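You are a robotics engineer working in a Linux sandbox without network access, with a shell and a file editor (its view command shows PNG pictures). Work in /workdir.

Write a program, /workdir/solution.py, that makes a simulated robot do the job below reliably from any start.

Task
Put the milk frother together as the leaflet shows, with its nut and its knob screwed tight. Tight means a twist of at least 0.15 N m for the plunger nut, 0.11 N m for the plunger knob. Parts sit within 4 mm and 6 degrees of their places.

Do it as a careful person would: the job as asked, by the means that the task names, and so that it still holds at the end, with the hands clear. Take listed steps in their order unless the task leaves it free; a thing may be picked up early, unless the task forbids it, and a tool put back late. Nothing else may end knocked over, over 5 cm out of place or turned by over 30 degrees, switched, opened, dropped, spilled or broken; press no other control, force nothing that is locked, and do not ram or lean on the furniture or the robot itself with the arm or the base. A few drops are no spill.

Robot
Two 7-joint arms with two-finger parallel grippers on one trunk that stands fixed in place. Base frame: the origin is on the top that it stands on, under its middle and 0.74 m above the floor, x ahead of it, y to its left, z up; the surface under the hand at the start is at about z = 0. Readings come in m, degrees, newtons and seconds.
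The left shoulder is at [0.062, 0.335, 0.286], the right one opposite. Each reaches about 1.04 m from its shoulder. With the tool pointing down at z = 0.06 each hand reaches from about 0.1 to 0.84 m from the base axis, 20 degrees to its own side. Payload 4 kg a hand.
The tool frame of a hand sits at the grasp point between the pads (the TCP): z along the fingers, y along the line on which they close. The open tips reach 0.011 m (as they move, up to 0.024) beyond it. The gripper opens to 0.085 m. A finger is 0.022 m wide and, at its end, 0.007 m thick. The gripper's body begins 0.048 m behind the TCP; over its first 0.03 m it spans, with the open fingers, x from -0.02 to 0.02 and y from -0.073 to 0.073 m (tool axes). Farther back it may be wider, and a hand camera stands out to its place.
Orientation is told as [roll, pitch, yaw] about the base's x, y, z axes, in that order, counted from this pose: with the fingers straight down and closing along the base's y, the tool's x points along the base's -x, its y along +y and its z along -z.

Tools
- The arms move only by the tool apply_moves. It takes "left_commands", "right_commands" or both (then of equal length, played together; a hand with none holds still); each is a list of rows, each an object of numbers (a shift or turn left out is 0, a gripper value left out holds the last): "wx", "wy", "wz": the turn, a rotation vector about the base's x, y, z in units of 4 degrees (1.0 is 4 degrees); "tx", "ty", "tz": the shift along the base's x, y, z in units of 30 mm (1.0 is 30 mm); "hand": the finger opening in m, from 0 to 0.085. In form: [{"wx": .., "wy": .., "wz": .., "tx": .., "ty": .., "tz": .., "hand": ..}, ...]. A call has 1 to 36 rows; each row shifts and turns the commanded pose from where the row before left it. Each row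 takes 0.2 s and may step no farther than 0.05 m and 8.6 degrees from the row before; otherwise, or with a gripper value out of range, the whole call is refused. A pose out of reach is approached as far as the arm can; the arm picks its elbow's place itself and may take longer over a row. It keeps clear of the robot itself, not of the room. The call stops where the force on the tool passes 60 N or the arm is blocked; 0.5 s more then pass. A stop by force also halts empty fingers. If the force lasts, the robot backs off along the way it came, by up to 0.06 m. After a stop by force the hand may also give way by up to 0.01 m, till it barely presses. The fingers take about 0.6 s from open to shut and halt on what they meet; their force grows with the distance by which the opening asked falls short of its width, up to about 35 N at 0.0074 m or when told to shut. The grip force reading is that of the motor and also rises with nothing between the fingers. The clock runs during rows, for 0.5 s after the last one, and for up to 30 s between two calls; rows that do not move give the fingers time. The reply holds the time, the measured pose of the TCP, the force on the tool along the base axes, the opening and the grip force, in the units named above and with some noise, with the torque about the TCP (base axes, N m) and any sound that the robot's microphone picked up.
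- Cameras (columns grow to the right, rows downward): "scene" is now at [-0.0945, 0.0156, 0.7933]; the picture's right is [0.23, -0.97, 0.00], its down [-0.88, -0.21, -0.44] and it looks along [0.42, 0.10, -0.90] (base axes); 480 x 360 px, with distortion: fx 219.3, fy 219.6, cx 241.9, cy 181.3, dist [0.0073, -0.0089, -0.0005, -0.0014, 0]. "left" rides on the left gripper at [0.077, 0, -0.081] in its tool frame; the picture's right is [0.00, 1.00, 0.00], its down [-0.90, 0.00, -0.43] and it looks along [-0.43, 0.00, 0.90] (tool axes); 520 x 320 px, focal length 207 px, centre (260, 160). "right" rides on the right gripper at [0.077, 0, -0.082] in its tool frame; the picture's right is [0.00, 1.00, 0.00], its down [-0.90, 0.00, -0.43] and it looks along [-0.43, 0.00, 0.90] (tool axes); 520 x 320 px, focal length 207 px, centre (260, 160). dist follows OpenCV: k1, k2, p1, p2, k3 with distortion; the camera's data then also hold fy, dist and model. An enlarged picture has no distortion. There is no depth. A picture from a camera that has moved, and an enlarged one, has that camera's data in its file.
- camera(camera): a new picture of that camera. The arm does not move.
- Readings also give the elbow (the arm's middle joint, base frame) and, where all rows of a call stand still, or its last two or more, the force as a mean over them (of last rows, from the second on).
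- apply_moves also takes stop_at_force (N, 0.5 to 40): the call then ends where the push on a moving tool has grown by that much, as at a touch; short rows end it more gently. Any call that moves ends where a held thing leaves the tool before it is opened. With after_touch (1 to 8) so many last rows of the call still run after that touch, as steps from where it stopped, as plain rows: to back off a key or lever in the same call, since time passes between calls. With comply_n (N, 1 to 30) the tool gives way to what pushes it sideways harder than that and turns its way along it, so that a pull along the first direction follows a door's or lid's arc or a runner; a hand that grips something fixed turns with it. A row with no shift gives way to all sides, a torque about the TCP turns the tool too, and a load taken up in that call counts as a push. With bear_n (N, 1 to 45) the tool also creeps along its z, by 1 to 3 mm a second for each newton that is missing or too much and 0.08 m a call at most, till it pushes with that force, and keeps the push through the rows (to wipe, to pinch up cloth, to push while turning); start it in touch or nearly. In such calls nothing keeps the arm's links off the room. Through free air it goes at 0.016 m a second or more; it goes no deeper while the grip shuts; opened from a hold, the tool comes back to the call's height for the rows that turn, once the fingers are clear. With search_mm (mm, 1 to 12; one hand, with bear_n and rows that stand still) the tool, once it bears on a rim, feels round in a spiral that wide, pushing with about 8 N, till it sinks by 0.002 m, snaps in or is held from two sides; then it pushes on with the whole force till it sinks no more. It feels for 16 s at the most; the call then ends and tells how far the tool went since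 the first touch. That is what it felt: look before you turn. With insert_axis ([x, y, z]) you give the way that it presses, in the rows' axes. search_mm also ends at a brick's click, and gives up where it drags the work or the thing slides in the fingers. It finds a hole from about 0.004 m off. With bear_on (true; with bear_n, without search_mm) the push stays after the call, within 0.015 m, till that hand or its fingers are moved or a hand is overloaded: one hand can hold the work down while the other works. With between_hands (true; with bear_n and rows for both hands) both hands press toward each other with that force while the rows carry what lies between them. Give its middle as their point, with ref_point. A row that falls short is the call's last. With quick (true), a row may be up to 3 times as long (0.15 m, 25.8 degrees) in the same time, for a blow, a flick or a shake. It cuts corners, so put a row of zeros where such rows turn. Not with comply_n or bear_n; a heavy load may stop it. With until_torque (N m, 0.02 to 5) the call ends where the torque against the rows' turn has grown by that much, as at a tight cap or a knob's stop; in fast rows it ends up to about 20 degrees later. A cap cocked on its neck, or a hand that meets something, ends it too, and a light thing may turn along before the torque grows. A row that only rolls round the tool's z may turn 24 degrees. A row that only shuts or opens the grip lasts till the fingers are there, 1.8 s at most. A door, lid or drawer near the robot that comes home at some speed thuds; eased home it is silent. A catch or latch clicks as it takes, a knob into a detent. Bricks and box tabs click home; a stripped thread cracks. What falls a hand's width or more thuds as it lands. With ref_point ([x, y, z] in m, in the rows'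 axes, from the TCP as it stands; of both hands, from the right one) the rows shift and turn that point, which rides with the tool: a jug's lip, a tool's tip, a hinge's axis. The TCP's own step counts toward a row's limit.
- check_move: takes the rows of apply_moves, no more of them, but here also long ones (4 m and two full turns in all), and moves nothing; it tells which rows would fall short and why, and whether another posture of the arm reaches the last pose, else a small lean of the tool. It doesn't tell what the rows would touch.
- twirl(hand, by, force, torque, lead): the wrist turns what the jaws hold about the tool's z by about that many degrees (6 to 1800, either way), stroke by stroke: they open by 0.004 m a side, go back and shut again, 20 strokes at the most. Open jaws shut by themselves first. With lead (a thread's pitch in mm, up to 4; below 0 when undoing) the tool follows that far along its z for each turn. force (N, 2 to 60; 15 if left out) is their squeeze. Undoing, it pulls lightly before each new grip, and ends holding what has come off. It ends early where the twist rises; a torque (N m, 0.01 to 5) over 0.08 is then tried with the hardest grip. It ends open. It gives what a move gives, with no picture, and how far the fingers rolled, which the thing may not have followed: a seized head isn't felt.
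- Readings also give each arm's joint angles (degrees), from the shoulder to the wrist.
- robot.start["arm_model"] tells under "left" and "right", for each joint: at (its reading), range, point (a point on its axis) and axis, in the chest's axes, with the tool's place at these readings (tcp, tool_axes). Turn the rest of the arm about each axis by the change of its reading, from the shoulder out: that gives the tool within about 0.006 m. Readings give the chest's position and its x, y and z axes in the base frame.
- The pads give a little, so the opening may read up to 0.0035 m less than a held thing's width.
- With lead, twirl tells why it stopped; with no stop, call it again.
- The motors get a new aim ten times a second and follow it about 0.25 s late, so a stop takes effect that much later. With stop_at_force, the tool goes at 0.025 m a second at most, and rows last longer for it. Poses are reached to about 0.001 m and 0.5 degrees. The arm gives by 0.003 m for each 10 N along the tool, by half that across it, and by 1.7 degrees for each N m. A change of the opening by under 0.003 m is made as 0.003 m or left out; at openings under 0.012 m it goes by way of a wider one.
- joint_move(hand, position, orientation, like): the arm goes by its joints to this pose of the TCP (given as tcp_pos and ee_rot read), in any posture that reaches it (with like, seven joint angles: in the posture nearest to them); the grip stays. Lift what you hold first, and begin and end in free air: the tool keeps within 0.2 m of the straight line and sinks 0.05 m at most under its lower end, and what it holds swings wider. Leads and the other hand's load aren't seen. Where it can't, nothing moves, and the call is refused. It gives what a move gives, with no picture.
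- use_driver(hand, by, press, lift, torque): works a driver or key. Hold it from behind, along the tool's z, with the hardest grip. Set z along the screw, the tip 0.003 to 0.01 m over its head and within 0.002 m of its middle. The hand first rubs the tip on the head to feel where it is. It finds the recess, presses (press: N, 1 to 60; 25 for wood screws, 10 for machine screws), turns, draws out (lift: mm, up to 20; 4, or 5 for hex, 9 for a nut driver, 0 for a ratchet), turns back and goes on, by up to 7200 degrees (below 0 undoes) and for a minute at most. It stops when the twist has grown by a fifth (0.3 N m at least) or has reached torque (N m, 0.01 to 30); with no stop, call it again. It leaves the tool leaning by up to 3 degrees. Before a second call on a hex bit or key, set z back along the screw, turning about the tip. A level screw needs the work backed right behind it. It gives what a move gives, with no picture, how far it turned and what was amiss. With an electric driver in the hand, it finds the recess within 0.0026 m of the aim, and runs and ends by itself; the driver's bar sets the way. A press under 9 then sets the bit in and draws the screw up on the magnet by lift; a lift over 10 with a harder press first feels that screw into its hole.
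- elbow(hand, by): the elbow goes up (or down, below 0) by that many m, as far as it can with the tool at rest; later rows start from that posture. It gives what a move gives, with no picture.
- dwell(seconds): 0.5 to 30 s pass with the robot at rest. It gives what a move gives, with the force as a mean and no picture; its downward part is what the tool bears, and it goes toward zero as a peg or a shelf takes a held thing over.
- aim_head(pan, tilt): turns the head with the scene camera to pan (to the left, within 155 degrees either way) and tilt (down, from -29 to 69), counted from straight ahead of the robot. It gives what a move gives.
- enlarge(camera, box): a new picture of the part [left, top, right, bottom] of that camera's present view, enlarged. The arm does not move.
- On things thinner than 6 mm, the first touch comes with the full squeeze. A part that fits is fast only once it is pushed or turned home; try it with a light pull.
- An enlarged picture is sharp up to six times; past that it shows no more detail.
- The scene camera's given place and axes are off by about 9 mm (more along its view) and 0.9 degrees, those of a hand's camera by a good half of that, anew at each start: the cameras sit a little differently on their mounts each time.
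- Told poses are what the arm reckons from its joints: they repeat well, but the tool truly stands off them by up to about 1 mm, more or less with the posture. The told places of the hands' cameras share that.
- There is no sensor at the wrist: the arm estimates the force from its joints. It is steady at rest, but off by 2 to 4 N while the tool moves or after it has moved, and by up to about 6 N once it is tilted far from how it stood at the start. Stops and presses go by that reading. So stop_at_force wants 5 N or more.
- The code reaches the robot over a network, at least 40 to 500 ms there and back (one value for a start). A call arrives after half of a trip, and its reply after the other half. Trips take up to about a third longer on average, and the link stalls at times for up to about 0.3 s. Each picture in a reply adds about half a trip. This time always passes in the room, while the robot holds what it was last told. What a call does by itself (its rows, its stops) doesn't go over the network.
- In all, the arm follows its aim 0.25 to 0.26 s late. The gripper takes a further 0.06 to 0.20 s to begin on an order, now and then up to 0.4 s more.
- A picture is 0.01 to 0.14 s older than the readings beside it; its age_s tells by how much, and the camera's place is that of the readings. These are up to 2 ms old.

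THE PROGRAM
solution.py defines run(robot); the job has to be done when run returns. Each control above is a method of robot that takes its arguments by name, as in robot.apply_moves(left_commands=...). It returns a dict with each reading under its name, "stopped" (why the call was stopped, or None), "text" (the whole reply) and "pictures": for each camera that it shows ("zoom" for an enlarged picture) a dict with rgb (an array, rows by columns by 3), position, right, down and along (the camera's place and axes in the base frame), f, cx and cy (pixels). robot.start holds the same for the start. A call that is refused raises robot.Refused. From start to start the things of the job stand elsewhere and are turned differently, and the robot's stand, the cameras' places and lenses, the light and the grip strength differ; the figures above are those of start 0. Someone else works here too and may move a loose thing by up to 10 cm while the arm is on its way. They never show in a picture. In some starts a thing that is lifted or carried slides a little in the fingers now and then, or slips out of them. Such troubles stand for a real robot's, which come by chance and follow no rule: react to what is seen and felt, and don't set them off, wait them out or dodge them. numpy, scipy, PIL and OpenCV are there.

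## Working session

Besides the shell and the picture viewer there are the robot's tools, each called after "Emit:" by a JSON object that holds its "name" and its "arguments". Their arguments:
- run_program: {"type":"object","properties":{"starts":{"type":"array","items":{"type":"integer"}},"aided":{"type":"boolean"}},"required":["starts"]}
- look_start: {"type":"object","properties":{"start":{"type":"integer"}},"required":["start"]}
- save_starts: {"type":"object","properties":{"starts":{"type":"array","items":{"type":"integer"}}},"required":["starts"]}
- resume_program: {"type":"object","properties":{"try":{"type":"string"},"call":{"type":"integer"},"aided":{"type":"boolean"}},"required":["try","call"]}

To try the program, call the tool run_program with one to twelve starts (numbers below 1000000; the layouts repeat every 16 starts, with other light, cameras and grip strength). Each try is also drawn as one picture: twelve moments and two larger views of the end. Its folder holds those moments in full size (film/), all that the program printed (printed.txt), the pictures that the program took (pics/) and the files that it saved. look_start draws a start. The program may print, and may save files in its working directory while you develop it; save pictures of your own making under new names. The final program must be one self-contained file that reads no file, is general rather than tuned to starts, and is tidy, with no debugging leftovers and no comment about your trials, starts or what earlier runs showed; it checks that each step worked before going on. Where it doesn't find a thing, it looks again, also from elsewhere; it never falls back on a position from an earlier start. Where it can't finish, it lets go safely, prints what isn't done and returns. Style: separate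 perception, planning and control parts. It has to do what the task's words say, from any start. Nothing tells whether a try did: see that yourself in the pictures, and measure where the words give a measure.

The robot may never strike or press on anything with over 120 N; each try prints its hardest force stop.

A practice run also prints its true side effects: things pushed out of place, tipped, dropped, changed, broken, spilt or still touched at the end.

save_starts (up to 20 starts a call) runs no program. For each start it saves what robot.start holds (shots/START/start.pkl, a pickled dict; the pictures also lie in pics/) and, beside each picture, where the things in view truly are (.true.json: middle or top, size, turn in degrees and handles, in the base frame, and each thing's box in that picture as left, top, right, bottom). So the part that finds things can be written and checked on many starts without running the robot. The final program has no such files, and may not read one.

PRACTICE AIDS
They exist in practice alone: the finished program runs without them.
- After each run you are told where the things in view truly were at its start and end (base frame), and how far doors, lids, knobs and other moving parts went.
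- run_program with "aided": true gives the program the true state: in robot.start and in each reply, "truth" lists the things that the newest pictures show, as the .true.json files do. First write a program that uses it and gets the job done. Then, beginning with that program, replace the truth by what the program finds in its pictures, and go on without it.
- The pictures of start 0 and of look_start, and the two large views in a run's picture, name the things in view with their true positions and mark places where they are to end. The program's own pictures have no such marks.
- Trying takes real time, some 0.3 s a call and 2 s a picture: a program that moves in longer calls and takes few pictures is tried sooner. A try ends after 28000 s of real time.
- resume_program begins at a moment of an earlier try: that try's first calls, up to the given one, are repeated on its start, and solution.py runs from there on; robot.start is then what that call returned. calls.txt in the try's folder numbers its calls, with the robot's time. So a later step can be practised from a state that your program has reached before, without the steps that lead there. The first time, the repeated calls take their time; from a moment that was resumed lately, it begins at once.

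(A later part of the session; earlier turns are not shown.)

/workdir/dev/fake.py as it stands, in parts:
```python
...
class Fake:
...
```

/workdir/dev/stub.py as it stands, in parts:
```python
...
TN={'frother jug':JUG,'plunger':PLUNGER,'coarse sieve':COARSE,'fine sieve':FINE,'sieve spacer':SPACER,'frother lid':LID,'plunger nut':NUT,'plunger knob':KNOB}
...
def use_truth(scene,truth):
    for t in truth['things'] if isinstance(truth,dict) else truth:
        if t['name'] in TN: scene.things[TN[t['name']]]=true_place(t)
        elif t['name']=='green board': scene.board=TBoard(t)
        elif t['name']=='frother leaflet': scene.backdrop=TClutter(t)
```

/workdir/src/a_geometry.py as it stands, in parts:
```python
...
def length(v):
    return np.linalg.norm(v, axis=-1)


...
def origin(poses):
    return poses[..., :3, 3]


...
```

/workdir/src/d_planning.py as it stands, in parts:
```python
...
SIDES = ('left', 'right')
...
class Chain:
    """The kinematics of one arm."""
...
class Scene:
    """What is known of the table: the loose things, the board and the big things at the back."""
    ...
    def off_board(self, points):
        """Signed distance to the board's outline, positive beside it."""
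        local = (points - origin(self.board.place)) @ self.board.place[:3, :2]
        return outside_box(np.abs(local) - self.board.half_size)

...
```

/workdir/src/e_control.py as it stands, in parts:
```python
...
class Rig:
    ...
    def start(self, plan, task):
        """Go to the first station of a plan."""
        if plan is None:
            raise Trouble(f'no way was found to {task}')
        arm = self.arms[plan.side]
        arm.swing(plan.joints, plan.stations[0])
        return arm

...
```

```bash
cd /workdir && cat src/g_job.py; cat dev/trace.py dev/tr.sh dev/build.sh
```

```text
# ======================================================================================
# The job
# ======================================================================================

WRIST_END = 162.0           # strokes of the wrist go from minus this to plus this
PITCH = 0.001               # of both threads
NUT_PRESS = 23.0            # on the wheel, so that it holds about 0.22 N m before it slips round
KNOB_PRESS = 20.0


class Job:
    def __init__(self, robot):
        self.rig = Rig(robot)
        self.scene, self.planner, self.lookout = self.rig.scene, self.rig.planner, Lookout(self.rig)
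        self.arm = self.held = self.grasp = None       # the arm, the part free in its hand, its pose there

    def steps(self):
        """What is to be done, in the leaflet's order."""
        yield 'find the parts', self.find_parts
        yield 'put the plunger into the jug', lambda: self.into_jug(PLUNGER)
        for name in (COARSE, SPACER, FINE, NUT):
            yield f'put the {name} on the rod', lambda name=name: self.onto_rod(name)
        yield 'screw the nut tight', self.screw_nut
        yield 'put the plunger back into the jug', lambda: self.into_jug(LOADED)
        yield 'put the lid on', lambda: self.onto_rod(LID)
        yield 'put the knob on the rod', self.start_knob
        yield 'screw the knob tight', self.screw_knob

    def find_parts(self):
        for arm in self.rig.arms.values():
            arm.go(shifted(arm.pose, (0.38 - origin(arm.pose)[2]) * UP))
        self.lookout.survey()
        jug = origin(self.lookout.whereabouts(JUG))
        for side in SIDES:
            if side not in self.lookout.sides:
                self.lookout.calibrate(side)
        self.lookout.correct_survey(jug)

    # ---------------------------------------------------------------- Taking and putting down

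    def approach(self, name, sides):
        """Bring a hand to where it is ready to take a loose part; return it with its plan."""
        for _ in range(8):
            place = self.lookout.whereabouts(name)
            plan = self.planner.pick(sides, name, place)
            if plan is None:
                arm = self.lookout.visit(origin(place), TRAVEL_HEIGHT)
                if arm is None:
                    self.lookout.doubt(name)
                elif name in self.scene.things:
                    self.lookout.inspect(arm, name)
                continue
            arm = self.rig.begin(plan, f'reach the {name}')
            arm.grip(PARTS[name].width + FINGER_ROOM)
            self.lookout.glance(arm.camera, origin(place), 0.3)
            if name not in self.scene.things or length(origin(self.scene.things[name]) - origin(place)) > 0.025:
                continue
            arm.go(plan.stations[1])
            if self.lookout.inspect(arm, name):
                plan = self.planner.pick(sides, name, self.scene.things[name])
                if (plan is not None and plan.side == arm.side and np.abs(plan.joints - arm.joints)[[2, 4, 6]].max() < 45
                        and length(turn_between(arm.pose, plan.stations[1])) < 32
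                        and length(origin(arm.pose) - origin(plan.stations[1])) < 0.05):
                    return arm, plan
            arm.go(raised(arm.pose))
        raise Trouble(f'no way was found to take the {name}')

    def take(self, arm, name, place, stations):
        """Shut the hand on a part and lift it."""
        above, ready, tool = stations
        arm.settle(ready, backed(tool, 0.015))
        if arm.touch(tool, 0.003):
            if length(origin(arm.pose) - origin(tool)) > 0.003:
                raise Trouble(f'the hand met something on its way to the {name}')
            arm.go(backed(arm.pose, 0.001))
        arm.grip(SHUT)
        if not arm.holds(name):
            raise Trouble(f'the hand missed the {name}')
        self.arm, self.held, self.grasp = arm, name, np.linalg.inv(arm.pose) @ place
        self.lookout.forget(name)
        arm.go(ready, above, step=0.015)
        self.check_grasp()

    def check_grasp(self):
        self.grasp = self.lookout.see_grasp(self.arm, self.held, self.grasp)
        if PARTS[self.held].reversible and self.grasp[2, 2] > 0:
            middle = carry(self.grasp, [PARTS[self.held].middle * UP])[0]
            self.grasp = turned(self.grasp, 180 * self.grasp[:3, 0], middle)

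    def well_held(self):
        return angle(self.grasp[:3, 2], -UP) <= PARTS[self.held].lean

    def pick(self, name, sides=SIDES):
        """Take a loose part; one that does not lie well in the hand is stood upright and taken anew."""
        for _ in range(5):
            arm, plan = self.approach(name, sides)
            self.take(arm, name, self.scene.things[name], plan.stations)
            if self.well_held():
                return arm
            self.set_down()
        raise Trouble(f'the {name} could not be taken straight')

    def set_down(self, spots=None):
        """Stand the held part on the board."""
        arm, name = self.arm, self.held
        spots = self.planner.free_spots()[0][:12:2] if spots is None else spots
        plan = self.planner.set_down(arm.side, name, self.grasp, spots)
        self.rig.begin(plan, f'put the {name} down')
        tool = plan.stations[1]
        arm.go(shifted(tool, 0.012 * UP), step=0.015)
        arm.touch(shifted(tool, -0.004 * UP))
        self.lookout.know(name, tool @ self.grasp)
        self.held = None
        arm.withdraw()

    def release(self):
        self.held = None
        self.arm.grip(self.arm.opening + 0.012)

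    # ---------------------------------------------------------------- Fitting

    def carry_to_jug(self):
        """Carry the held part to where the camera sees the jug; return that pose."""
        for _ in range(4):
            self.rig.begin(self.planner.fitting(self.arm.side, self.held, self.grasp), f'fit the {self.held}')
            if self.held == KNOB:
                tip = origin(self.scene.things[PLUNGER]) + ROD_LENGTH * UP
                self.arm.wind_to(-WRIST_END)
                self.arm.go(aimed(self.arm.pose, tip, ROD_IN_VIEW))
            if self.lookout.see_jug(self.arm):
                return self.arm.pose
        raise Trouble('the jug does not stay in its place')

    def tool_for(self, foot):
        """The tool pose, turned as little as may be, that has the held part upright at that place."""
        self.check_grasp()
        if not self.well_held():
            raise Trouble(f'the {self.held} has swung in the fingers')
        return pose(foot, axes(UP, (self.arm.pose @ self.grasp)[:3, 0])) @ np.linalg.inv(self.grasp)

    def into_jug(self, name):
        arm = self.pick(name)
        self.carry_to_jug()
        floor = origin(self.scene.things[JUG]) + JUG_FLOOR * UP
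        tool = self.tool_for(floor)
        arm.settle(shifted(tool, (RIM_HEIGHT + 0.03) * UP), shifted(tool, (RIM_HEIGHT + 0.005) * UP))
        if not arm.touch(shifted(tool, 0.008 * UP), 0.005):
            arm.touch(shifted(tool, -0.006 * UP))
        if origin(arm.pose)[2] > origin(tool)[2] + 0.006 or not arm.holds(name):
            arm.go(raised(arm.pose, name))
            raise Trouble(f'the {name} did not go down into the jug')
        self.release()
        self.scene.things[PLUNGER] = upright(floor)
        arm.go(raised(arm.pose), aimed(tool, floor + ROD_LENGTH * UP, ROD_IN_VIEW))
        self.lookout.see_rod_in_jug(arm)

    def start_on_rod(self):
        """Set the held part's bore over the rod's tip; return the pose from which the rod was seen."""
        arm = self.arm
        outlook = self.carry_to_jug()
        for nudge in [0 * UP, 0 * UP] + [0.0012 * heading(bearing) for bearing in (0, 180, 90, 270)]:
            tip = self.lookout.see_rod_in_jug(arm) + ROD_LENGTH * UP
            tool = self.tool_for(tip + nudge)
            arm.settle(shifted(tool, 0.02 * UP), shifted(tool, 0.003 * UP))
            arm.touch(shifted(tool, -0.009 * UP))
            if origin(arm.pose)[2] < origin(tool)[2] - 0.003:
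                return outlook
            arm.go(shifted(tool, 0.02 * UP), outlook)
        raise Trouble(f'the {self.held} does not go onto the rod')

    def onto_rod(self, name):
        """Take a part down the rod as far as the hand can go, and let it slide to its seat."""
        arm = self.pick(name)
        outlook = self.start_on_rod()
        start = arm.pose
        if name == LID:
            seat = origin(self.scene.things[JUG]) + (JUG_FLOOR + SEATS[LID]) * UP
            tool = shifted(start, seat - origin(start @ self.grasp))
            if not arm.touch(shifted(tool, 0.012 * UP), 0.005):
                arm.touch(shifted(tool, -0.003 * UP))
        else:
            fingertips = carry(start, [FINGERTIP * UP])[0]
            arm.touch(shifted(start, (BOARD_TOP + RIM_HEIGHT - 0.012 - fingertips[2]) * UP), 0.005)
        self.release()
        arm.go(shifted(start, 0.03 * UP), outlook)
        height = SEATS[name] + NUT_THREAD * (name == NUT)
        seen = self.lookout.see_on_rod(arm, name, self.lookout.see_rod_in_jug(arm), height)
        if seen is None or abs(seen - height) > 0.004:
            self.lookout.leads[name] = []
            raise Trouble(f'the {name} is not in its place on the rod')
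        self.lookout.lid_on = name == LID

    # ---------------------------------------------------------------- The nut

    def out_of_jug(self, side):
        for _ in range(4):
            plan = self.planner.pick([side], LOADED, self.scene.things[PLUNGER])
            arm = self.rig.begin(plan, 'reach the rod')
            arm.grip(PARTS[LOADED].width + FINGER_ROOM)
            if self.lookout.see_jug(arm):
                before = origin(self.scene.things[PLUNGER])
                foot = self.lookout.see_rod_in_jug(arm)
                self.take(arm, LOADED, upright(foot), shifted(plan.stations, foot - before))
                del self.scene.things[PLUNGER]
                return
        raise Trouble('the jug does not stay in its place')

    def hands_to_plunger(self):
        """Stand the plunger where both hands get at it; return the hand above it and the other hand's plan."""
        for _ in range(4):
            out = LOADED in self.lookout.leads
            pair = self.planner.two_hands(origin(self.lookout.whereabouts(LOADED))) if out else None
            if pair is None:
                side, spot = self.planner.workplace(self.scene.things[LOADED if out else PLUNGER])
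                self.pick(LOADED, [side]) if out else self.out_of_jug(side)
                self.set_down(spot[None])
                continue
            before = origin(self.scene.things[LOADED])
            self.rig.begin(pair[1], 'reach the nut')
            top = self.rig.start(self.planner.twirl(pair[0].side, before), 'reach the rod')
            self.lookout.glance(top.camera, before, 0.3)
            if LOADED in self.scene.things and self.lookout.inspect(top, LOADED):
                shift = origin(self.scene.things[LOADED]) - before
                if length(shift) < 0.008:
                    return top, replace(pair[1], stations=shifted(pair[1].stations, shift))
        raise Trouble('the plunger could not be stood where both hands get at it')

    def screw_nut(self):
        """One hand holds the nut while the other turns the rod up through it; then the nut is turned tight."""
        top, wrench = self.hands_to_plunger()
        side = self.rig.arms[wrench.side]
        _, ready, at_nut = wrench.stations[:3]
        foot = origin(self.scene.things[LOADED])
        side.grip(PARTS[NUT].width + FINGER_ROOM)
        side.go(ready)
        nut = self.lookout.see_from_side(side, NUT, foot + (SEATS[NUT] + NUT_THREAD / 2) * UP, 0.004, 0.004)
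        side.settle(shifted(at_nut, nut - foot - (SEATS[NUT] + NUT_THREAD) * UP))
        side.grip(SHUT)
        if not side.holds(NUT):
            raise Trouble('the hand missed the nut')
        self.run_nut_down(top, side, foot)
        self.turn_nut_tight(top, side, foot)
        top.withdraw()
        side.go(ready, wrench.stations[0])

    def run_nut_down(self, top, side, foot):
        top.grip(0.016)
        top.wind_to(WRIST_END)
        foot = self.lookout.see_rod(top, foot)
        tool = pose(foot + (ROD_LENGTH - 0.004) * UP, axes(-UP, top.pose[:3, 0]))
        top.settle(backed(tool, 0.04), tool)
        sieve, idle = foot + SEATS[FINE] * UP, 0
        for _ in range(14):
            top.grip(SHUT)
            top.spin(2 * WRIST_END, PITCH * 2 * WRIST_END / 360)
            top.grip(0.016)
            before, sieve = sieve, self.lookout.see_from_side(side, FINE, sieve, 0.002, 0.002)
            idle = idle + 1 if sieve[2] - before[2] < PITCH / 3 else 0
            if idle and self.lookout.nut_gap(side, sieve) < 0.0015:
                if idle == 2:
                    return
            top.wind_to(WRIST_END)
        raise Trouble('the nut does not run down its thread')

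    def turn_nut_tight(self, top, side, foot):
        """The rod is pressed down so that the wheel holds on the board, up to a safe twist."""
        top.go(backed(top.pose, 0.045))
        top.grip(SHUT)
        side.touch(shifted(side.pose, -(NUT_THREAD + 0.002) * UP), 0.001)
        side.grip(PARTS[NUT].width + 0.01)
        foot = self.lookout.see_rod(top, foot)
        top.settle(shifted(pose(foot, top.pose[:3, :3]), (ROD_LENGTH + FINGERTIP + 0.002) * UP))
        start = side.pose
        with top.pressing(NUT_PRESS, top.upthrust()):
            for _ in range(4):
                side.grip(SHUT)
                arc = turned(side.pose, np.linspace(0, -WRENCH_TURN, 7)[:, None] * UP, foot)
                side.move(rows_along(arc))
                side.grip(PARTS[NUT].width + 0.01)
                side.go(*arc[::-3], start)

    # ---------------------------------------------------------------- The knob

    def start_knob(self):
        self.pick(KNOB)
        self.start_on_rod()
        self.held = None

    def screw_knob(self):
        arm = self.arm
        foot = origin(self.scene.things[PLUNGER])
        knob = origin(arm.pose @ self.grasp)
        seated = 0
        for _ in range(16):
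            arm.grip(SHUT)
            arm.spin(arm.joints[6] - WRIST_END, -PITCH * 2 * WRIST_END / 360)
            arm.grip(PARTS[KNOB].width + 0.012)
            views = []
            for wrist in (0, -WRIST_END):
                arm.wind_to(wrist)
                views.append(arm.camera.look(knob + PARTS[KNOB].middle * UP, 0.05))
            before, (knob, score) = knob, standing_place(views, PARTS[KNOB], knob, 0.002, 0.002)
            if score < SURE:
                raise Trouble('the knob is not on the rod')
            seated = seated + 1 if before[2] - knob[2] < PITCH / 3 and knob[2] - foot[2] < SEATS[KNOB] + 0.002 else 0
            if seated == 2:
                break
            arm.settle(pose(knob + (PARTS[KNOB].grip - PARTS[KNOB].reach + FINGERTIP) * UP, axes(-UP, arm.pose[:3, 0])))
        else:
            raise Trouble('the knob does not run down its thread')
        arm.settle(pose(knob + 0.0405 * UP, axes(-UP, arm.pose[:3, 0])))
        unloaded = arm.upthrust()
        arm.grip(0.015)
        with arm.pressing(KNOB_PRESS, unloaded):
            arm.spin(-45, step=5)
            arm.grip(PARTS[KNOB].width + 0.012)
        arm.withdraw()

    # ---------------------------------------------------------------- Trouble

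    def let_go(self):
        """Put down what is held and take both hands up."""
        if self.held is not None:
            name = self.held
            try:
                if not self.arm.holds(name):
                    raise Trouble(f'the {name} has slipped out of the hand')
                self.set_down()
            except Trouble as trouble:
                print(trouble)
                self.held = None
                self.lookout.leads[name] = []
        for arm in sorted(self.rig.arms.values(), key=lambda arm: -origin(arm.pose)[2]):
            try:
                arm.withdraw()
            except Trouble as trouble:
                print(trouble)

    def attempt(self, task, step):
        for _ in range(4):
            try:
                step()
                return True
            except Trouble as trouble:
                print(f'Trying to {task}: {trouble}')
                self.let_go()
        return False


def run(robot):
    job = Job(robot)
    steps = list(job.steps())
    while steps and job.attempt(*steps[0]):
        del steps[0]
    print('Not done: ' + '; '.join(task for task, _ in steps) if steps else 'The frother is put together.')


# ---- development trace (never part of the final program)
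import time as _time, traceback as _tb, pickle as _pickle
np.set_printoptions(precision=4, suppress=True, linewidth=200)
_TN = {'frother jug': JUG, 'plunger': PLUNGER, 'coarse sieve': COARSE, 'fine sieve': FINE, 'sieve spacer': SPACER,
       'frother lid': LID, 'plunger nut': NUT, 'plunger knob': KNOB}
_S = dict(n=0, t=0.0, depth=0, truth={}, f=None, pics=[], link=None, seen=set())


def _log(*a):
    if _S['f'] is None:
        _S['f'] = open('trace.txt', 'w')
    print('%4d %6.1f ' % (_S['n'], _S['t']) + '  ' * _S['depth'] + ' '.join(str(x) for x in a), file=_S['f'], flush=True)


def _pose(T):
    return '%s tilt %.1f' % ((origin(T) * 1000).round(1), angle(T[:3, 2], UP))


def _brief(x):
    if isinstance(x, np.ndarray):
        return _pose(x) if x.shape == (4, 4) else str((x * 1000).round(1)) if x.shape == (3,) else 'array%s' % (x.shape,)
    if isinstance(x, (float, np.floating)):
        return '%.4g' % x
    if isinstance(x, (tuple, list)):
        return '(' + ', '.join(_brief(y) for y in x) + ')'
    if isinstance(x, Arm):
        return x.side
    if isinstance(x, Part):
        return next((n for n, p in PARTS.items() if p is x), 'rod end')
    if isinstance(x, Plan):
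        return 'Plan(%s %.0f %s)' % (x.side, x.cost, x.joints.round())
    if isinstance(x, (str, bool, int, np.bool_)) or x is None:
        return str(x)
    return '.'


_call = Link.call


def _traced_call(self, control, **k):
    r = _call(self, control, **k)
    _S['n'] += 1
    _S['t'] = r.get('time', _S['t'])
    _S['link'] = self
    tr = r.get('truth')
    if tr:
        for t in (tr['things'] if isinstance(tr, dict) else tr):
            old = _S['truth'].get(t['name'])
            _S['truth'][t['name']] = t
            if old is None or length(np.array(old['centre']) - t['centre']) > 0.0015 or abs(old['yaw'] - t['yaw']) > 1.5:
                _log('      * truth', t['name'], t['centre'], t['yaw'], t['size'])
    if r.get('stopped') or r.get('sound') or 'sound' in r.get('text', '').lower():
        side = next((s for s in SIDES if s + '_commands' in k), k.get('hand', 'left'))
        _log('   ! stopped:', r.get('stopped'), '| z %.4f' % r[side + '_tcp_pos'][2], 'F', r[side + '_wrist_force'],
             [l for l in r['text'].split('\n') if 'sound' in l.lower()])
    if control == 'enlarge':
        _S['pics'].append((_S['n'], k['camera'], r['pictures']['zoom']))
    return r


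Link.call = _traced_call


def _wrap(cls, name, quiet=False):
    f = getattr(cls, name)

    def g(self, *a, **k):
        if not quiet:
            _log('>', name, *[_brief(x) for x in a])
        _S['depth'] += 1
        t0 = _time.process_time()
        try:
            r = f(self, *a, **k)
        except Trouble as e:
            _log('TROUBLE', e)
            raise
        finally:
            _S['depth'] -= 1
        if isinstance(self, Arm):
            _log('.', name, self.side, *[_brief(x) for x in a[-1:]], '->', _brief(r), '| at', _pose(self.pose), 'open %.4f' % self.opening,
                 'grip', self.reading('grip_force'), 'F', self.reading('wrist_force'), 'q', self.joints.round())
        elif r is not None or quiet:
            _log('<', name, *([_brief(x) for x in a] if quiet else []), '->', _brief(r), 'cpu %.1f' % (_time.process_time() - t0))
        return r
    setattr(cls, name, g)


for _n in [n for n in vars(Job) if not n.startswith('_') and n not in ('steps', 'well_held') and callable(getattr(Job, n))]:
    _wrap(Job, _n)
for _n in [n for n in vars(Lookout) if n.startswith(('see_', 'inspect', 'visit', 'calibrate', 'doubt', 'survey', 'glance', 'nut_gap'))]:
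    _wrap(Lookout, _n)
for _n in ('go', 'touch', 'swing', 'grip', 'spin', 'upthrust'):
    _wrap(Arm, _n, True)
for _n in ('rest', 'workplace'):
    _wrap(Planner, _n, True)
_start = Rig.start


def _traced_start(self, plan, task):
    _log('start', task, _brief(plan))
    return _start(self, plan, task)


Rig.start = _traced_start
_glance = Lookout.glance


def _traced_glance(self, *a):
    _glance(self, *a)
    _log('     leads', {n: [(round(float(s), 2), (m[:2] * 1000).round().astype(int).tolist()) for s, m in sorted(l, key=lambda x: -x[0])[:2]]
                        for n, l in self.leads.items()})


Lookout.glance = _traced_glance


def _overlay(view, part, place, score, hidden=None):
    im = np.ascontiguousarray(view.rgb[:, :, ::-1]).clip(0, 255).astype(np.uint8)
    points, _, seen = outline(part, place, view.eye)
    if hidden is not None:
        seen = seen & ~hidden(points)
    for p in view.project(points[seen]):
        if np.abs(p).max() < 5000:
            cv2.circle(im, (int(p[0] * 16), int(p[1] * 16)), 16, (255, 0, 255), -1, cv2.LINE_AA, 4)
    cv2.putText(im, '%d %s %.2f' % (_S['n'], _brief(part), score), (3, 18), 0, .6, (0, 255, 255), 1)
    k = 0
    while (_S['n'], k) in _S['seen']:
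        k += 1
    _S['seen'].add((_S['n'], k))
    _S.setdefault('ims', []).append(cv2.resize(im, (390, 240), interpolation=cv2.INTER_AREA))


def _true(name):
    t = next((t for n, t in _S['truth'].items() if _TN.get(n) == name), None)
    return 'truth centre %s yaw %s' % (t['centre'], t['yaw']) if t else ''


_lying, _held, _standing, _rim = lying_place, held_place, standing_place, fit_rim


def lying_place(view, name, middle):
    place, score = _lying(view, name, middle)
    _log('  lying', name, _pose(place), 'score %.2f' % score, _true(name))
    _overlay(view, PARTS[name], place, score)
    return place, score


def held_place(view, part, place, tool, opening):
    found, score = _held(view, part, place, tool, opening)
    _log('  held', _brief(part), _pose(found), 'in tool', _pose(np.linalg.inv(tool) @ found), 'moved',
         ((origin(found) - origin(place)) * 1000).round(1), 'score %.2f' % score, _true(_brief(part)))
    _overlay(view, part, found, score, behind_fingers(tool, opening, view.eye))
    return found, score


def standing_place(views, part, foot, across, along, hidden=None):
    found, score = _standing(views, part, foot, across, along, hidden)
    _log('  standing', _brief(part), _brief(found), 'moved', _brief(found - foot), 'score %.2f' % score,
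         _true(PLUNGER if part is ROD_END else _brief(part)))
    for view in views:
        _overlay(view, part, upright(found), score, hidden)
    return found, score


def fit_rim(views, middles, play):
    mount, rim, share = _rim(views, middles, play)
    _log('  rim', _brief(rim), 'share %.2f' % share, 'mount', _brief(origin(mount)), _true(JUG))
    return mount, rim, share


_run = run


def run(robot):
    try:
        _run(robot)
    except Exception:
        _log(_tb.format_exc())
        print(_tb.format_exc()[-900:])
    ims = _S.get('ims', [])
    for first in range(0, len(ims), 20):
        page = ims[first:first + 20]
        page += [page[0] * 0] * (-len(page) % 4)
        cv2.imwrite('fits%d.jpg' % (first // 20), np.vstack([np.hstack(page[i:i + 4]) for i in range(0, len(page), 4)]))
    print('calls', _S['n'], 'time', _S['t'], 'cpu %.0f' % _time.process_time())
#!/bin/bash
# dev/tr.sh RUN FROM TO [pattern]: compact view of a trace
awk -v a=${2:-0} -v b=${3:-99999} '$1>=a && $1<=b' runs/$1/trace.txt | grep -vE "leads|> (glance|check_grasp|see_grasp|see_rod|see_jug|see_from|tool_for|release|inspect|nut_gap|see_on)|< (see_rod|see_grasp|tool_for|see_jug|carry_to|pick|see_from|inspect)" | grep -E "${4:-.}" | sed -E 's/ +/ /g; s/\[ /[/g; s/ \]/]/g; s/-> None //; s/stopped in row ([0-9]+) .*as the tool got/row \1 force/; s/\.([],\ ])/\1/g' | cut -c1-${W:-190}
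#!/bin/bash
# build solution.py; with "trace" the development trace is appended
cd /workdir; cat src/*.py > solution.py; if [ "$1" = trace ]; then cat dev/trace.py >> solution.py; fi
python -m py_compile solution.py && rm -rf __pycache__; wc -l solution.py
```

```bash
cd /workdir && ls runs/027_start4 runs/027_start4/pics | head -60; grep -n "leads" runs/027_start4/trace.txt | cut -c1-700 | head -12; cat dev/ld.py dev/stub.py dev/fake.py dev/plan_test.py
```

```text
runs/027_start4:
calls.txt
film
film.png
fits0.jpg
fits1.jpg
pics
printed.txt
solution.py
trace.txt

runs/027_start4/pics:
000_left.json
000_left.png
000_right.json
000_right.png
000_scene.json
000_scene.png
003_zoom.json
003_zoom.png
004_zoom.json
004_zoom.png
005_zoom.json
005_zoom.png
006_zoom.json
006_zoom.png
012_zoom.json
012_zoom.png
014_zoom.json
014_zoom.png
016_zoom.json
016_zoom.png
019_zoom.json
019_zoom.png
022_zoom.json
022_zoom.png
024_zoom.json
024_zoom.png
030_zoom.json
030_zoom.png
032_zoom.json
032_zoom.png
035_zoom.json
035_zoom.png
037_zoom.json
037_zoom.png
040_zoom.json
040_zoom.png
042_zoom.json
042_zoom.png
046_zoom.json
046_zoom.png
048_zoom.json
048_zoom.png
055_zoom.json
055_zoom.png
057_zoom.json
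057_zoom.png
058_zoom.json
058_zoom.png
17:   4    2.6            leads {'jug': [(0.65, [310, 142]), (0.13, [228, 30])], 'plunger': [(0.05, [492, 222]), (0.04, [434, 192])], 'coarse sieve': [(0.99, [474, 232]), (0.12, [480, 206])], 'spacer': [(1.0, [360, 286])], 'fine sieve': [(0.99, [430, 312]), (0.11, [436, 284])], 'nut': [(0.98, [234, -64]), (0.59, [400, 104])], 'lid': [(0.94, [264, 28]), (0.17, [358, 160])], 'knob': [(0.29, [492, 296]), (0.25, [276, -142])]}
19:   5    2.6            leads {'jug': [(0.68, [310, 142]), (0.32, [310, 142])], 'plunger': [(0.05, [492, 220]), (0.04, [410, 170])], 'coarse sieve': [(0.99, [474, 232]), (0.5, [474, 232])], 'spacer': [(1.0, [360, 286]), (0.5, [360, 286])], 'fine sieve': [(1.0, [430, 312]), (0.5, [430, 312])], 'nut': [(0.98, [234, -64]), (0.6, [400, 104])], 'lid': [(0.94, [264, 28]), (0.17, [358, 160])], 'knob': [(0.28, [488, 296]), (0.28, [422, 366])]}
21:   6    2.6            leads {'jug': [(0.68, [310, 142]), (0.32, [310, 142])], 'plunger': [(0.05, [492, 220]), (0.04, [410, 170])], 'coarse sieve': [(0.99, [474, 232]), (0.5, [474, 232])], 'spacer': [(1.0, [360, 286]), (0.5, [360, 286])], 'fine sieve': [(1.0, [430, 312]), (0.5, [430, 312])], 'nut': [(0.98, [233, -65]), (0.6, [400, 104])], 'lid': [(0.92, [263, 29]), (0.47, [264, 28])], 'knob': [(0.68, [127, -81]), (0.28, [488, 296])]}
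30:  10   19.2            leads {'jug': [(0.43, [318, 140]), (0.34, [310, 142])], 'plunger': [(0.58, [426, 174]), (0.05, [448, 198])], 'coarse sieve': [(0.79, [490, 238]), (0.5, [474, 232])], 'spacer': [(0.99, [370, 294]), (0.5, [360, 286])], 'fine sieve': [(0.85, [444, 320]), (0.5, [430, 312])], 'nut': [(0.52, [368, 92]), (0.49, [233, -65])], 'lid': [(0.93, [276, 22]), (0.46, [263, 29])], 'knob': [(0.68, [127, -81]), (0.3, [168, -58])]}
45:  24   46.3            leads {'jug': [(0.69, [314, 148]), (0.5, [316, 148])], 'plunger': [(0.56, [418, 178]), (0.29, [426, 174])], 'coarse sieve': [(0.79, [490, 238]), (0.5, [474, 232])], 'spacer': [(0.99, [370, 294]), (0.5, [360, 286])], 'fine sieve': [(0.85, [444, 320]), (0.5, [430, 312])], 'nut': [(0.44, [256, 56]), (0.44, [-87, 25])], 'lid': [(0.94, [272, 34]), (0.47, [276, 22])], 'knob': [(0.68, [127, -81]), (0.3, [168, -58])]}
61:  37   64.2              leads {'jug': [(1.0, [314, 149])], 'plunger': [(0.5, [420, 178]), (0.28, [418, 178])], 'coarse sieve': [(1.0, [484, 242]), (0.39, [490, 238])], 'spacer': [(1.0, [364, 296]), (0.5, [370, 294])], 'fine sieve': [(0.98, [438, 324]), (0.42, [444, 320])], 'nut': [(0.44, [256, 56]), (0.44, [-87, 25])], 'lid': [(0.94, [272, 34]), (0.47, [276, 22])], 'knob': [(0.68, [127, -81]), (0.35, [506, 306])]}
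119:  59  105.1              leads {'jug': [(1.0, [314, 149])], 'coarse sieve': [(1.0, [484, 242]), (0.5, [484, 242])], 'spacer': [(1.0, [364, 296]), (0.5, [370, 294])], 'fine sieve': [(0.85, [438, 322]), (0.49, [438, 324])], 'nut': [(0.44, [256, 56]), (0.44, [-87, 25])], 'lid': [(0.94, [272, 34]), (0.47, [276, 22])], 'knob': [(0.68, [127, -81]), (0.31, [508, 310])]}
187:  85  148.0              leads {'jug': [(0.5, [316, 148])], 'spacer': [(0.99, [366, 292]), (0.5, [364, 296])], 'fine sieve': [(0.98, [438, 322]), (0.43, [438, 322])], 'nut': [(0.44, [256, 56]), (0.44, [-87, 25])], 'lid': [(0.94, [272, 34]), (0.47, [276, 22])], 'knob': [(0.68, [127, -81]), (0.33, [502, 312])]}
253: 110  188.9              leads {'jug': [(1.0, [316, 148])], 'fine sieve': [(0.97, [438, 322]), (0.49, [438, 322])], 'nut': [(0.58, [528, 180]), (0.48, [380, 180])], 'lid': [(0.94, [272, 34]), (0.47, [276, 22])], 'knob': [(0.68, [127, -81]), (0.31, [506, 314])]}
319: 134  229.2              leads {'jug': [(1.0, [316, 148])], 'nut': [(0.44, [-87, 25]), (0.41, [422, 16])], 'lid': [(0.47, [272, 34]), (0.33, [-79, -1])], 'knob': [(0.68, [127, -81]), (0.31, [506, 314])]}
327: 137  238.8                leads {'jug': [(1.0, [316, 148]), (0.12, [-72, 4])], 'nut': [(0.75, [-276, 46]), (0.58, [-202, -170])], 'lid': [(0.5, [44, -50]), (0.47, [272, 34])], 'knob': [(0.52, [136, -80]), (0.34, [127, -81])]}
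import glob,pickle,sys,time
exec(''.join(open(f).read() for f in sorted(glob.glob('/workdir/src/[a-g]*.py')))+open('/workdir/dev/stub.py').read())
def recs(pattern='02[14]*'):
    for f in sorted(glob.glob(f'/workdir/runs/{pattern}/rec.pkl')): yield f.split('/')[-2],pickle.load(open(f,'rb'))
def truth_of(r):
    sc=Scene(); use_truth(sc,list(r['truth'].values())); return sc
def sheet(ims,n,out='/workdir/dev/m.png',sc=1):
    ims=[cv2.resize(i,None,fx=sc,fy=sc,interpolation=cv2.INTER_AREA) if sc!=1 else i for i in ims]
    h=max(i.shape[0] for i in ims); w=max(i.shape[1] for i in ims)
    ims=[np.pad(i,((0,h-i.shape[0]),(0,w-i.shape[1]),(0,0))) for i in ims]
    while len(ims)%n: ims.append(ims[0]*0)
    cv2.imwrite(out,np.vstack([np.hstack(ims[i:i+n]) for i in range(0,len(ims),n)]))
def bgr(v,text=''):
    im=np.ascontiguousarray(v.rgb[:,:,::-1]).clip(0,255).astype(np.uint8); cv2.putText(im,text,(3,14),0,.45,(0,255,255),1); return im
def dots(im,px,c=(255,0,255),r=1):
    for p in np.reshape(px,(-1,2)):
        if np.abs(p).max()<5000: cv2.circle(im,(int(round(p[0]*16)),int(round(p[1]*16))),int(r*16),c,-1,cv2.LINE_AA,4)
def mounts(name,rec):
    import os
    f=f'/tmp/mount_{name}.pkl'
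    if os.path.exists(f): return pickle.load(open(f,'rb'))
    M={}
    for side in('left','right'):
        cal=[r for r in rec if r['tag']=='cal' and r['cam']==side]
        if len(cal)<5: continue
        views=[View(r['picture']) for r in cal]; jug=truth_of(cal[0]).things[JUG]; tp=origin(jug)
        mid=[v.slide(sightings(v,JUG,table_grid(tp,.09))[0][1],.115) for v in views]
        m,c,sh=fit_rim(views,mid,np.repeat([5,.6],3)); M[side]=m
        views=[View(r['picture'],m) for r in cal]
        print(name,side,(origin(m)*1e3).round(1),((c-tp)*1e3).round(1),round(sh,2),[int((handle_bearing(v,c-.105*UP)-np.degrees(np.arctan2(jug[1,0],jug[0,0]))+180)%360-180) for v in [views]])
    pickle.dump(M,open(f,'wb')); return M
import pickle
np.set_printoptions(precision=4,suppress=True,linewidth=160)
TN={'frother jug':JUG,'plunger':PLUNGER,'coarse sieve':COARSE,'fine sieve':FINE,'sieve spacer':SPACER,'frother lid':LID,'plunger nut':NUT,'plunger knob':KNOB}
class TBoard:
    def __init__(s,t): s.place=pose(np.array(t['centre'])*FLAT,rotation(t['yaw']*UP)); s.half_size=np.array([.23,.105])
    def corners(s,margin): return carry(s.place,[(a*(.23+margin),b*(.105+margin),0) for a in(-1,1) for b in(-1,1)])
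class TClutter:
    def __init__(s,t): s.place=pose(np.array(t['centre'])*FLAT,rotation(t['yaw']*UP))
    def depth(s,P):
        l=(P[...,:3]-origin(s.place))@s.place[:3,:2]; return -outside_box(np.abs(l-[0,.2])-[.21,.2965])
def true_place(t):
    n=TN[t['name']]; c=np.array(t['centre'],float)
    if n==JUG: return pose(c-.019*heading(t['yaw']+90.)-.0525*UP,rotation((t['yaw']+90)*UP))
    return pose(c-PARTS[n].height/2*UP,np.eye(3))
def use_truth(scene,truth):
    for t in truth['things'] if isinstance(truth,dict) else truth:
        if t['name'] in TN: scene.things[TN[t['name']]]=true_place(t)
        elif t['name']=='green board': scene.board=TBoard(t)
        elif t['name']=='frother leaflet': scene.backdrop=TClutter(t)
"""kinematic stand-in robot for dry runs: python dev/fake.py START"""
import sys,json,pickle,time,numpy as np,importlib.util
sp=importlib.util.spec_from_file_location('sol','/workdir/solution.py'); S=importlib.util.module_from_spec(sp); sp.loader.exec_module(S)
class Fake:
    class Refused(Exception): pass
    def __init__(s,k):
        s.start=pickle.load(open(f'/workdir/shots/{k}/start.pkl','rb')); T={}
        for c in('scene','left','right'): T.update({t['name']:t for t in json.load(open(f'/workdir/shots/{k}/pics/000_{c}.true.json'))['things']})
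        s.start['truth']=list(T.values()); s.ch={h:S.Chain(s.start,h) for h in('left','right')}; s.q={h:np.array(s.start[h+'_joint angles']) for h in s.ch}; s.t=0; s.o={h:.085 for h in s.ch}
    def rep(s):
        d={'stopped':None,'time':round(s.t,1),'truth':s.start['truth'],'pictures':{'zoom':s.start['pictures']['left']}}
        for h in s.q:
            T=s.ch[h].forward(s.q[h])[0]
            d.update({h+'_tcp_pos':T[:3,3],h+'_ee_rot':S.Rotation.from_matrix(T[:3,:3]@S.TOOL_DOWN).as_euler('xyz',degrees=True),h+'_joint angles':s.q[h].round(1),h+'_opening':s.o[h],h+'_grip_force':0,h+'_wrist_force':[0,0,0],h+'_torque':[0,0,0]})
        return d
    def apply_moves(s,**k):
        for h in s.q:
            if h+'_commands' in k:
                T=s.ch[h].forward(s.q[h])[0]; n=len(k[h+'_commands'])
                for w in k[h+'_commands']:
                    T=S.pose(T[:3,3]+.03*np.array([w.get(a,0) for a in('tx','ty','tz')]),S.rotation(4.*np.array([w.get(a,0) for a in('wx','wy','wz')]))@T[:3,:3]); s.o[h]=w.get('hand',s.o[h])
                    s.q[h],ok=s.ch[h].inverse(T,s.q[h],6)
                    if not ok or s.ch[h].slack(s.q[h])<0: print('!!! LIMIT',h,s.q[h].round())
        s.t+=.2*n+.8; return s.rep()
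    def joint_move(s,hand,position,orientation,like): s.t+=np.abs(like-s.q[hand]).max()/17+1; s.q[hand]=np.array(like); return s.rep()
    def __getattr__(s,n): return lambda **k:s.rep()
if __name__=='__main__':
    for k in sys.argv[1:]:
        t=time.time(); print('=== start',k); S.run(Fake(k)); print('cpu',time.time()-t)
exec(open('/workdir/dev/ld.py').read())
sys.path.insert(0,'/workdir/dev'); import fake
HEAD={int(n.split('start')[1])%16:[r for r in rec if r['cam']=='scene'][0]['picture'] for n,rec in recs()}
for k in sys.argv[1:]:
    F=fake.Fake(k); rig=Rig(F); sc=rig.scene; P=rig.planner; use_truth(sc,F.start['truth']); t=time.time(); out=[]
    try:
        for a in rig.arms.values(): a.go(shifted(a.pose,(.38-origin(a.pose)[2])*UP))
        v=View(HEAD.get(int(k),F.start['pictures']['scene'])); b=Board(v); tb=sc.board.place; sc.lay_out(b,Backdrop(v,b),rig.balls())
        sc.board.place=sc.backdrop.place=shifted(b.place,origin(tb)-origin(b.place))
        for s in rig.arms:
            p=P.calibration(s); a=rig.begin(p,'cal'); a.go(*p.stations); out.append('cal %.0f'%p.cost)
        for n in (PLUNGER,COARSE,SPACER,FINE,NUT,LOADED,LID,KNOB):
            if n==LOADED:
                t0=time.time(); sd,spot=P.workplace(sc.things[PLUNGER]); p=P.pick([sd],LOADED,sc.things[PLUNGER]); a=rig.begin(p,'out'); g=np.linalg.inv(p.stations[-1])@sc.things.pop(PLUNGER)
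                p2=P.set_down(a.side,LOADED,g,spot[None]); rig.begin(p2,'down'); sc.things[LOADED]=upright(spot)
                top,w=P.two_hands(spot); S=rig.begin(w,'side'); T=rig.start(P.twirl(top.side,spot),'top'); S.go(*w.stations[1:]); S.go(w.stations[0])
                out.append('\n     nut: spot %s out %.0f down %.0f top %s %.0f side %.0f %s cpu %.0f\n    '%(((spot-origin(sc.board.place))[:2]@sc.board.place[:2,:2]).round(2),p.cost,p2.cost,top.side,top.cost,w.cost,w.joints.round(),time.time()-t0))
            if n not in sc.things: out.append(n+' unseen'); continue
            p=P.pick(rig.arms,n,sc.things[n]); a=rig.begin(p,n); g=np.linalg.inv(p.stations[-1])@sc.things.pop(n)
            if n==KNOB:
                q=P.set_down(a.side,n,g@pose(0*UP,rotation([0,70,0])),P.free_spots()[0][:12:2]); out.append('(down %s)'%(q and '%.0f'%q.cost))
            q=P.fitting(a.side,n,g); rig.begin(q,'fit '+n)
            out.append('%s %s %.0f/%.0f%s'%(n[:6],a.side[0],p.cost,q.cost,' lean %.0f'%angle(g[:3,2],-UP) if angle(g[:3,2],-UP)>1 else ''))
            if n in(PLUNGER,LOADED): sc.things[PLUNGER]=upright(origin(sc.things[JUG])+JUG_FLOOR*UP)
    except Trouble as e: out.append('TROUBLE '+str(e))
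    print(k,' | '.join(out),'cpu %.0f'%(time.time()-t),'t',round(F.t),flush=True)
```

```bash
cd /workdir && ls runs/027_start3/*.jpg; grep -n "standing" runs/027_start3/trace.txt | sed -E 's/ +/ /g' | cut -c1-170 | head -30
```

```text
runs/027_start3/fits0.jpg
runs/027_start3/fits1.jpg
runs/027_start3/fits2.jpg
runs/027_start3/fits3.jpg
107: 58 91.3 standing rod end [320.8 105.4 14. ] moved [ 0.3 -0.6 0. ] score 0.73 truth centre [0.321, 0.107, 0.089] yaw -174.0
148: 72 113.2 standing rod end [320.5 105.5 14. ] moved [-0. -0.1 -0. ] score 0.75 truth centre [0.321, 0.107, 0.089] yaw -174.0
171: 80 126.0 standing rod end [320.1 105.5 14. ] moved [-0.4 -0.1 0. ] score 0.75 truth centre [0.321, 0.107, 0.089] yaw -174.0
175: 81 126.0 standing coarse sieve [320.1 105.5 15.5] moved [-0. 0. -2.5] score 0.43 truth centre [0.321, 0.107, 0.024] yaw 169.0
214: 94 146.1 standing rod end [320.1 105.5 14. ] moved [ 0.2 0.9 -0. ] score 0.76 truth centre [0.321, 0.107, 0.089] yaw -174.0
236: 103 160.1 standing rod end [320.1 105.5 14. ] moved [0.2 1. 0. ] score 0.76 truth centre [0.321, 0.107, 0.089] yaw -174.0
240: 104 160.1 standing spacer [320.1 105.5 25.5] moved [-0. 0. -3.5] score 0.45 truth centre [0.321, 0.107, 0.035] yaw 169.0
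282: 120 186.6 standing rod end [320.2 107.3 14. ] moved [-0.2 0.1 0. ] score 0.69 truth centre [0.321, 0.107, 0.089] yaw -174.0
304: 127 198.5 standing rod end [320.6 107.4 14. ] moved [0.3 0.2 0. ] score 0.69 truth centre [0.321, 0.107, 0.089] yaw -174.0
308: 128 198.5 standing fine sieve [320.6 107.4 37.8] moved [ 0. -0. -2.2] score 0.46 truth centre [0.321, 0.106, 0.046] yaw -150.0
347: 143 221.4 standing rod end [320.8 107.7 14. ] moved [0.7 0.2 0. ] score 0.80 truth centre [0.321, 0.107, 0.089] yaw -174.0
366: 150 230.0 standing rod end [320.7 107.8 14. ] moved [0.6 0.3 0. ] score 0.81 truth centre [0.321, 0.107, 0.089] yaw -174.0
388: 158 242.8 standing rod end [321.2 107.5 14. ] moved [ 1.1 -0. -0. ] score 0.81 truth centre [0.321, 0.106, 0.089] yaw -174.0
392: 159 242.8 standing nut [321.2 107.5 53. ] moved [ 0. 0. -4.] score 0.35 truth centre [0.321, 0.106, 0.064] yaw -112.0
411: 164 253.2 standing rod end [320.7 105.3 14. ] moved [ 0.4 -0.4 0. ] score 0.72 truth centre [0.321, 0.106, 0.089] yaw -174.0
465: 181 287.8 standing nut [372.4 329.3 52.9] moved [0.7 1. 2.9] score 0.75 truth centre [0.373, 0.329, 0.06] yaw -52.0
473: 188 302.2 standing rod end [372.5 327.6 10. ] moved [ 0.8 -0.6 0. ] score 0.69 truth centre [0.372, 0.328, 0.085] yaw -113.0
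488: 196 317.6 standing fine sieve [371.3 328.2 36. ] moved [-1.2 0.6 0. ] score 0.60 truth centre [0.372, 0.328, 0.042] yaw 15.0
492: 197 317.6 standing nut [371.6 328.9 52.6] moved [0.3 0.7 2.5] score 0.77 truth centre [0.372, 0.328, 0.06] yaw -52.0
509: 203 337.3 standing fine sieve [372.4 328.4 36.3] moved [1.1 0.2 0.3] score 0.65 truth centre [0.372, 0.33, 0.042] yaw -127.0
513: 204 337.3 standing nut [371.4 329. 52.1] moved [-1. 0.6 1.8] score 0.72 truth centre [0.372, 0.329, 0.059] yaw -52.0
529: 211 358.2 standing fine sieve [373.3 326.7 37.2] moved [ 0.9 -1.7 0.9] score 0.56 truth centre [0.372, 0.329, 0.043] yaw 167.0
544: 218 378.5 standing fine sieve [373.2 324.5 38.2] moved [-0.1 -2.2 1. ] score 0.56 truth centre [0.372, 0.328, 0.044] yaw 129.0
559: 225 399.2 standing fine sieve [372.3 324.8 39. ] moved [-0.9 0.3 0.8] score 0.61 truth centre [0.372, 0.328, 0.045] yaw 73.0
574: 232 419.7 standing fine sieve [371.9 325.3 39.8] moved [-0.5 0.5 0.8] score 0.63 truth centre [0.371, 0.328, 0.045] yaw 14.0
589: 239 440.2 standing fine sieve [372.2 327.3 40.7] moved [0.4 1.9 0.9] score 0.62 truth centre [0.371, 0.329, 0.046] yaw -45.0
604: 246 460.6 standing fine sieve [374.5 324.9 41.5] moved [ 2.3 -2.3 0.7] score 0.57 truth centre [0.372, 0.329, 0.047] yaw -116.0
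617: 253 481.2 standing fine sieve [372.6 327.5 41.1] moved [-1.9 2.5 -0.4] score 0.59 truth centre [0.372, 0.329, 0.047] yaw -115.0
621: 254 481.2 standing nut [371.8 327.9 52. ] moved [-0.8 0.4 -3.1] score 0.64 truth centre [0.372, 0.328, 0.059] yaw -52.0
629: 261 502.1 standing fine sieve [371. 330.2 41. ] moved [-1.6 2.7 -0.1] score 0.72 truth centre [0.372, 0.329, 0.047] yaw -115.0
```

View /workdir/runs/027_start3/fits1.jpg

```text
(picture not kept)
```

```bash
cd /workdir && cat > /tmp/ob.py <<'E'
exec(open('/workdir/dev/ld.py').read())
sys.path.insert(0,'/workdir/dev'); import fake
for k in range(16):
    F=fake.Fake(k); sc=Scene(); use_truth(sc,F.start['truth'])
    ft=[Chain(F.start,s).foot for s in SIDES]
    print(k,'board',origin(sc.board.place)[:2].round(2),'maxoff %.3f'%max(sc.off_board(origin(p)) for p in sc.things.values()),'mast %.3f'%min(length(origin(p)[:2]) for p in sc.things.values()),'foot %.3f'%min(length((origin(p)-f)[:2]) for p in sc.things.values() for f in ft),len(sc.things), [t['name'] for t in F.start['truth'] if t['name'] not in TN][:6])
E
python /tmp/ob.py
```

```text
0 board [0.32 0.22] maxoff 0.051 mast 0.098 foot 0.272 8 ['frother leaflet', 'green board']
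1 board [0.22 0.03] maxoff 0.085 mast 0.190 foot 0.145 8 ['frother leaflet', 'green board']
2 board [0.32 0.15] maxoff 0.003 mast 0.129 foot 0.278 8 ['frother leaflet', 'green board']
3 board [0.3  0.15] maxoff 0.016 mast 0.187 foot 0.229 8 ['frother leaflet', 'green board']
4 board [0.32 0.15] maxoff 0.058 mast 0.160 foot 0.259 8 ['frother leaflet', 'green board']
5 board [0.32 0.15] maxoff 0.047 mast 0.180 foot 0.262 8 ['frother leaflet', 'green board']
6 board [0.27 0.18] maxoff 0.042 mast 0.216 foot 0.139 7 ['frother leaflet', 'green board']
7 board [0.22 0.03] maxoff 0.002 mast 0.205 foot 0.115 8 ['frother leaflet', 'green board']
8 board [0.32 0.15] maxoff 0.062 mast 0.158 foot 0.252 8 ['frother leaflet', 'green board']
9 board [0.32 0.15] maxoff 0.074 mast 0.176 foot 0.229 8 ['frother leaflet', 'green board']
10 board [0.32 0.22] maxoff 0.091 mast 0.099 foot 0.217 8 ['frother leaflet', 'green board']
11 board [0.27 0.23] maxoff 0.017 mast 0.219 foot 0.160 8 ['frother leaflet', 'green board']
12 board [0.32 0.15] maxoff 0.070 mast 0.164 foot 0.246 8 ['frother leaflet', 'green board']
13 board [0.27 0.18] maxoff 0.060 mast 0.223 foot 0.142 8 ['frother leaflet', 'green board']
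14 board [0.28 0.15] maxoff 0.064 mast 0.151 foot 0.279 8 ['frother leaflet', 'green board']
15 board [0.32 0.15] maxoff 0.008 mast 0.225 foot 0.254 8 ['frother leaflet', 'green board']
```

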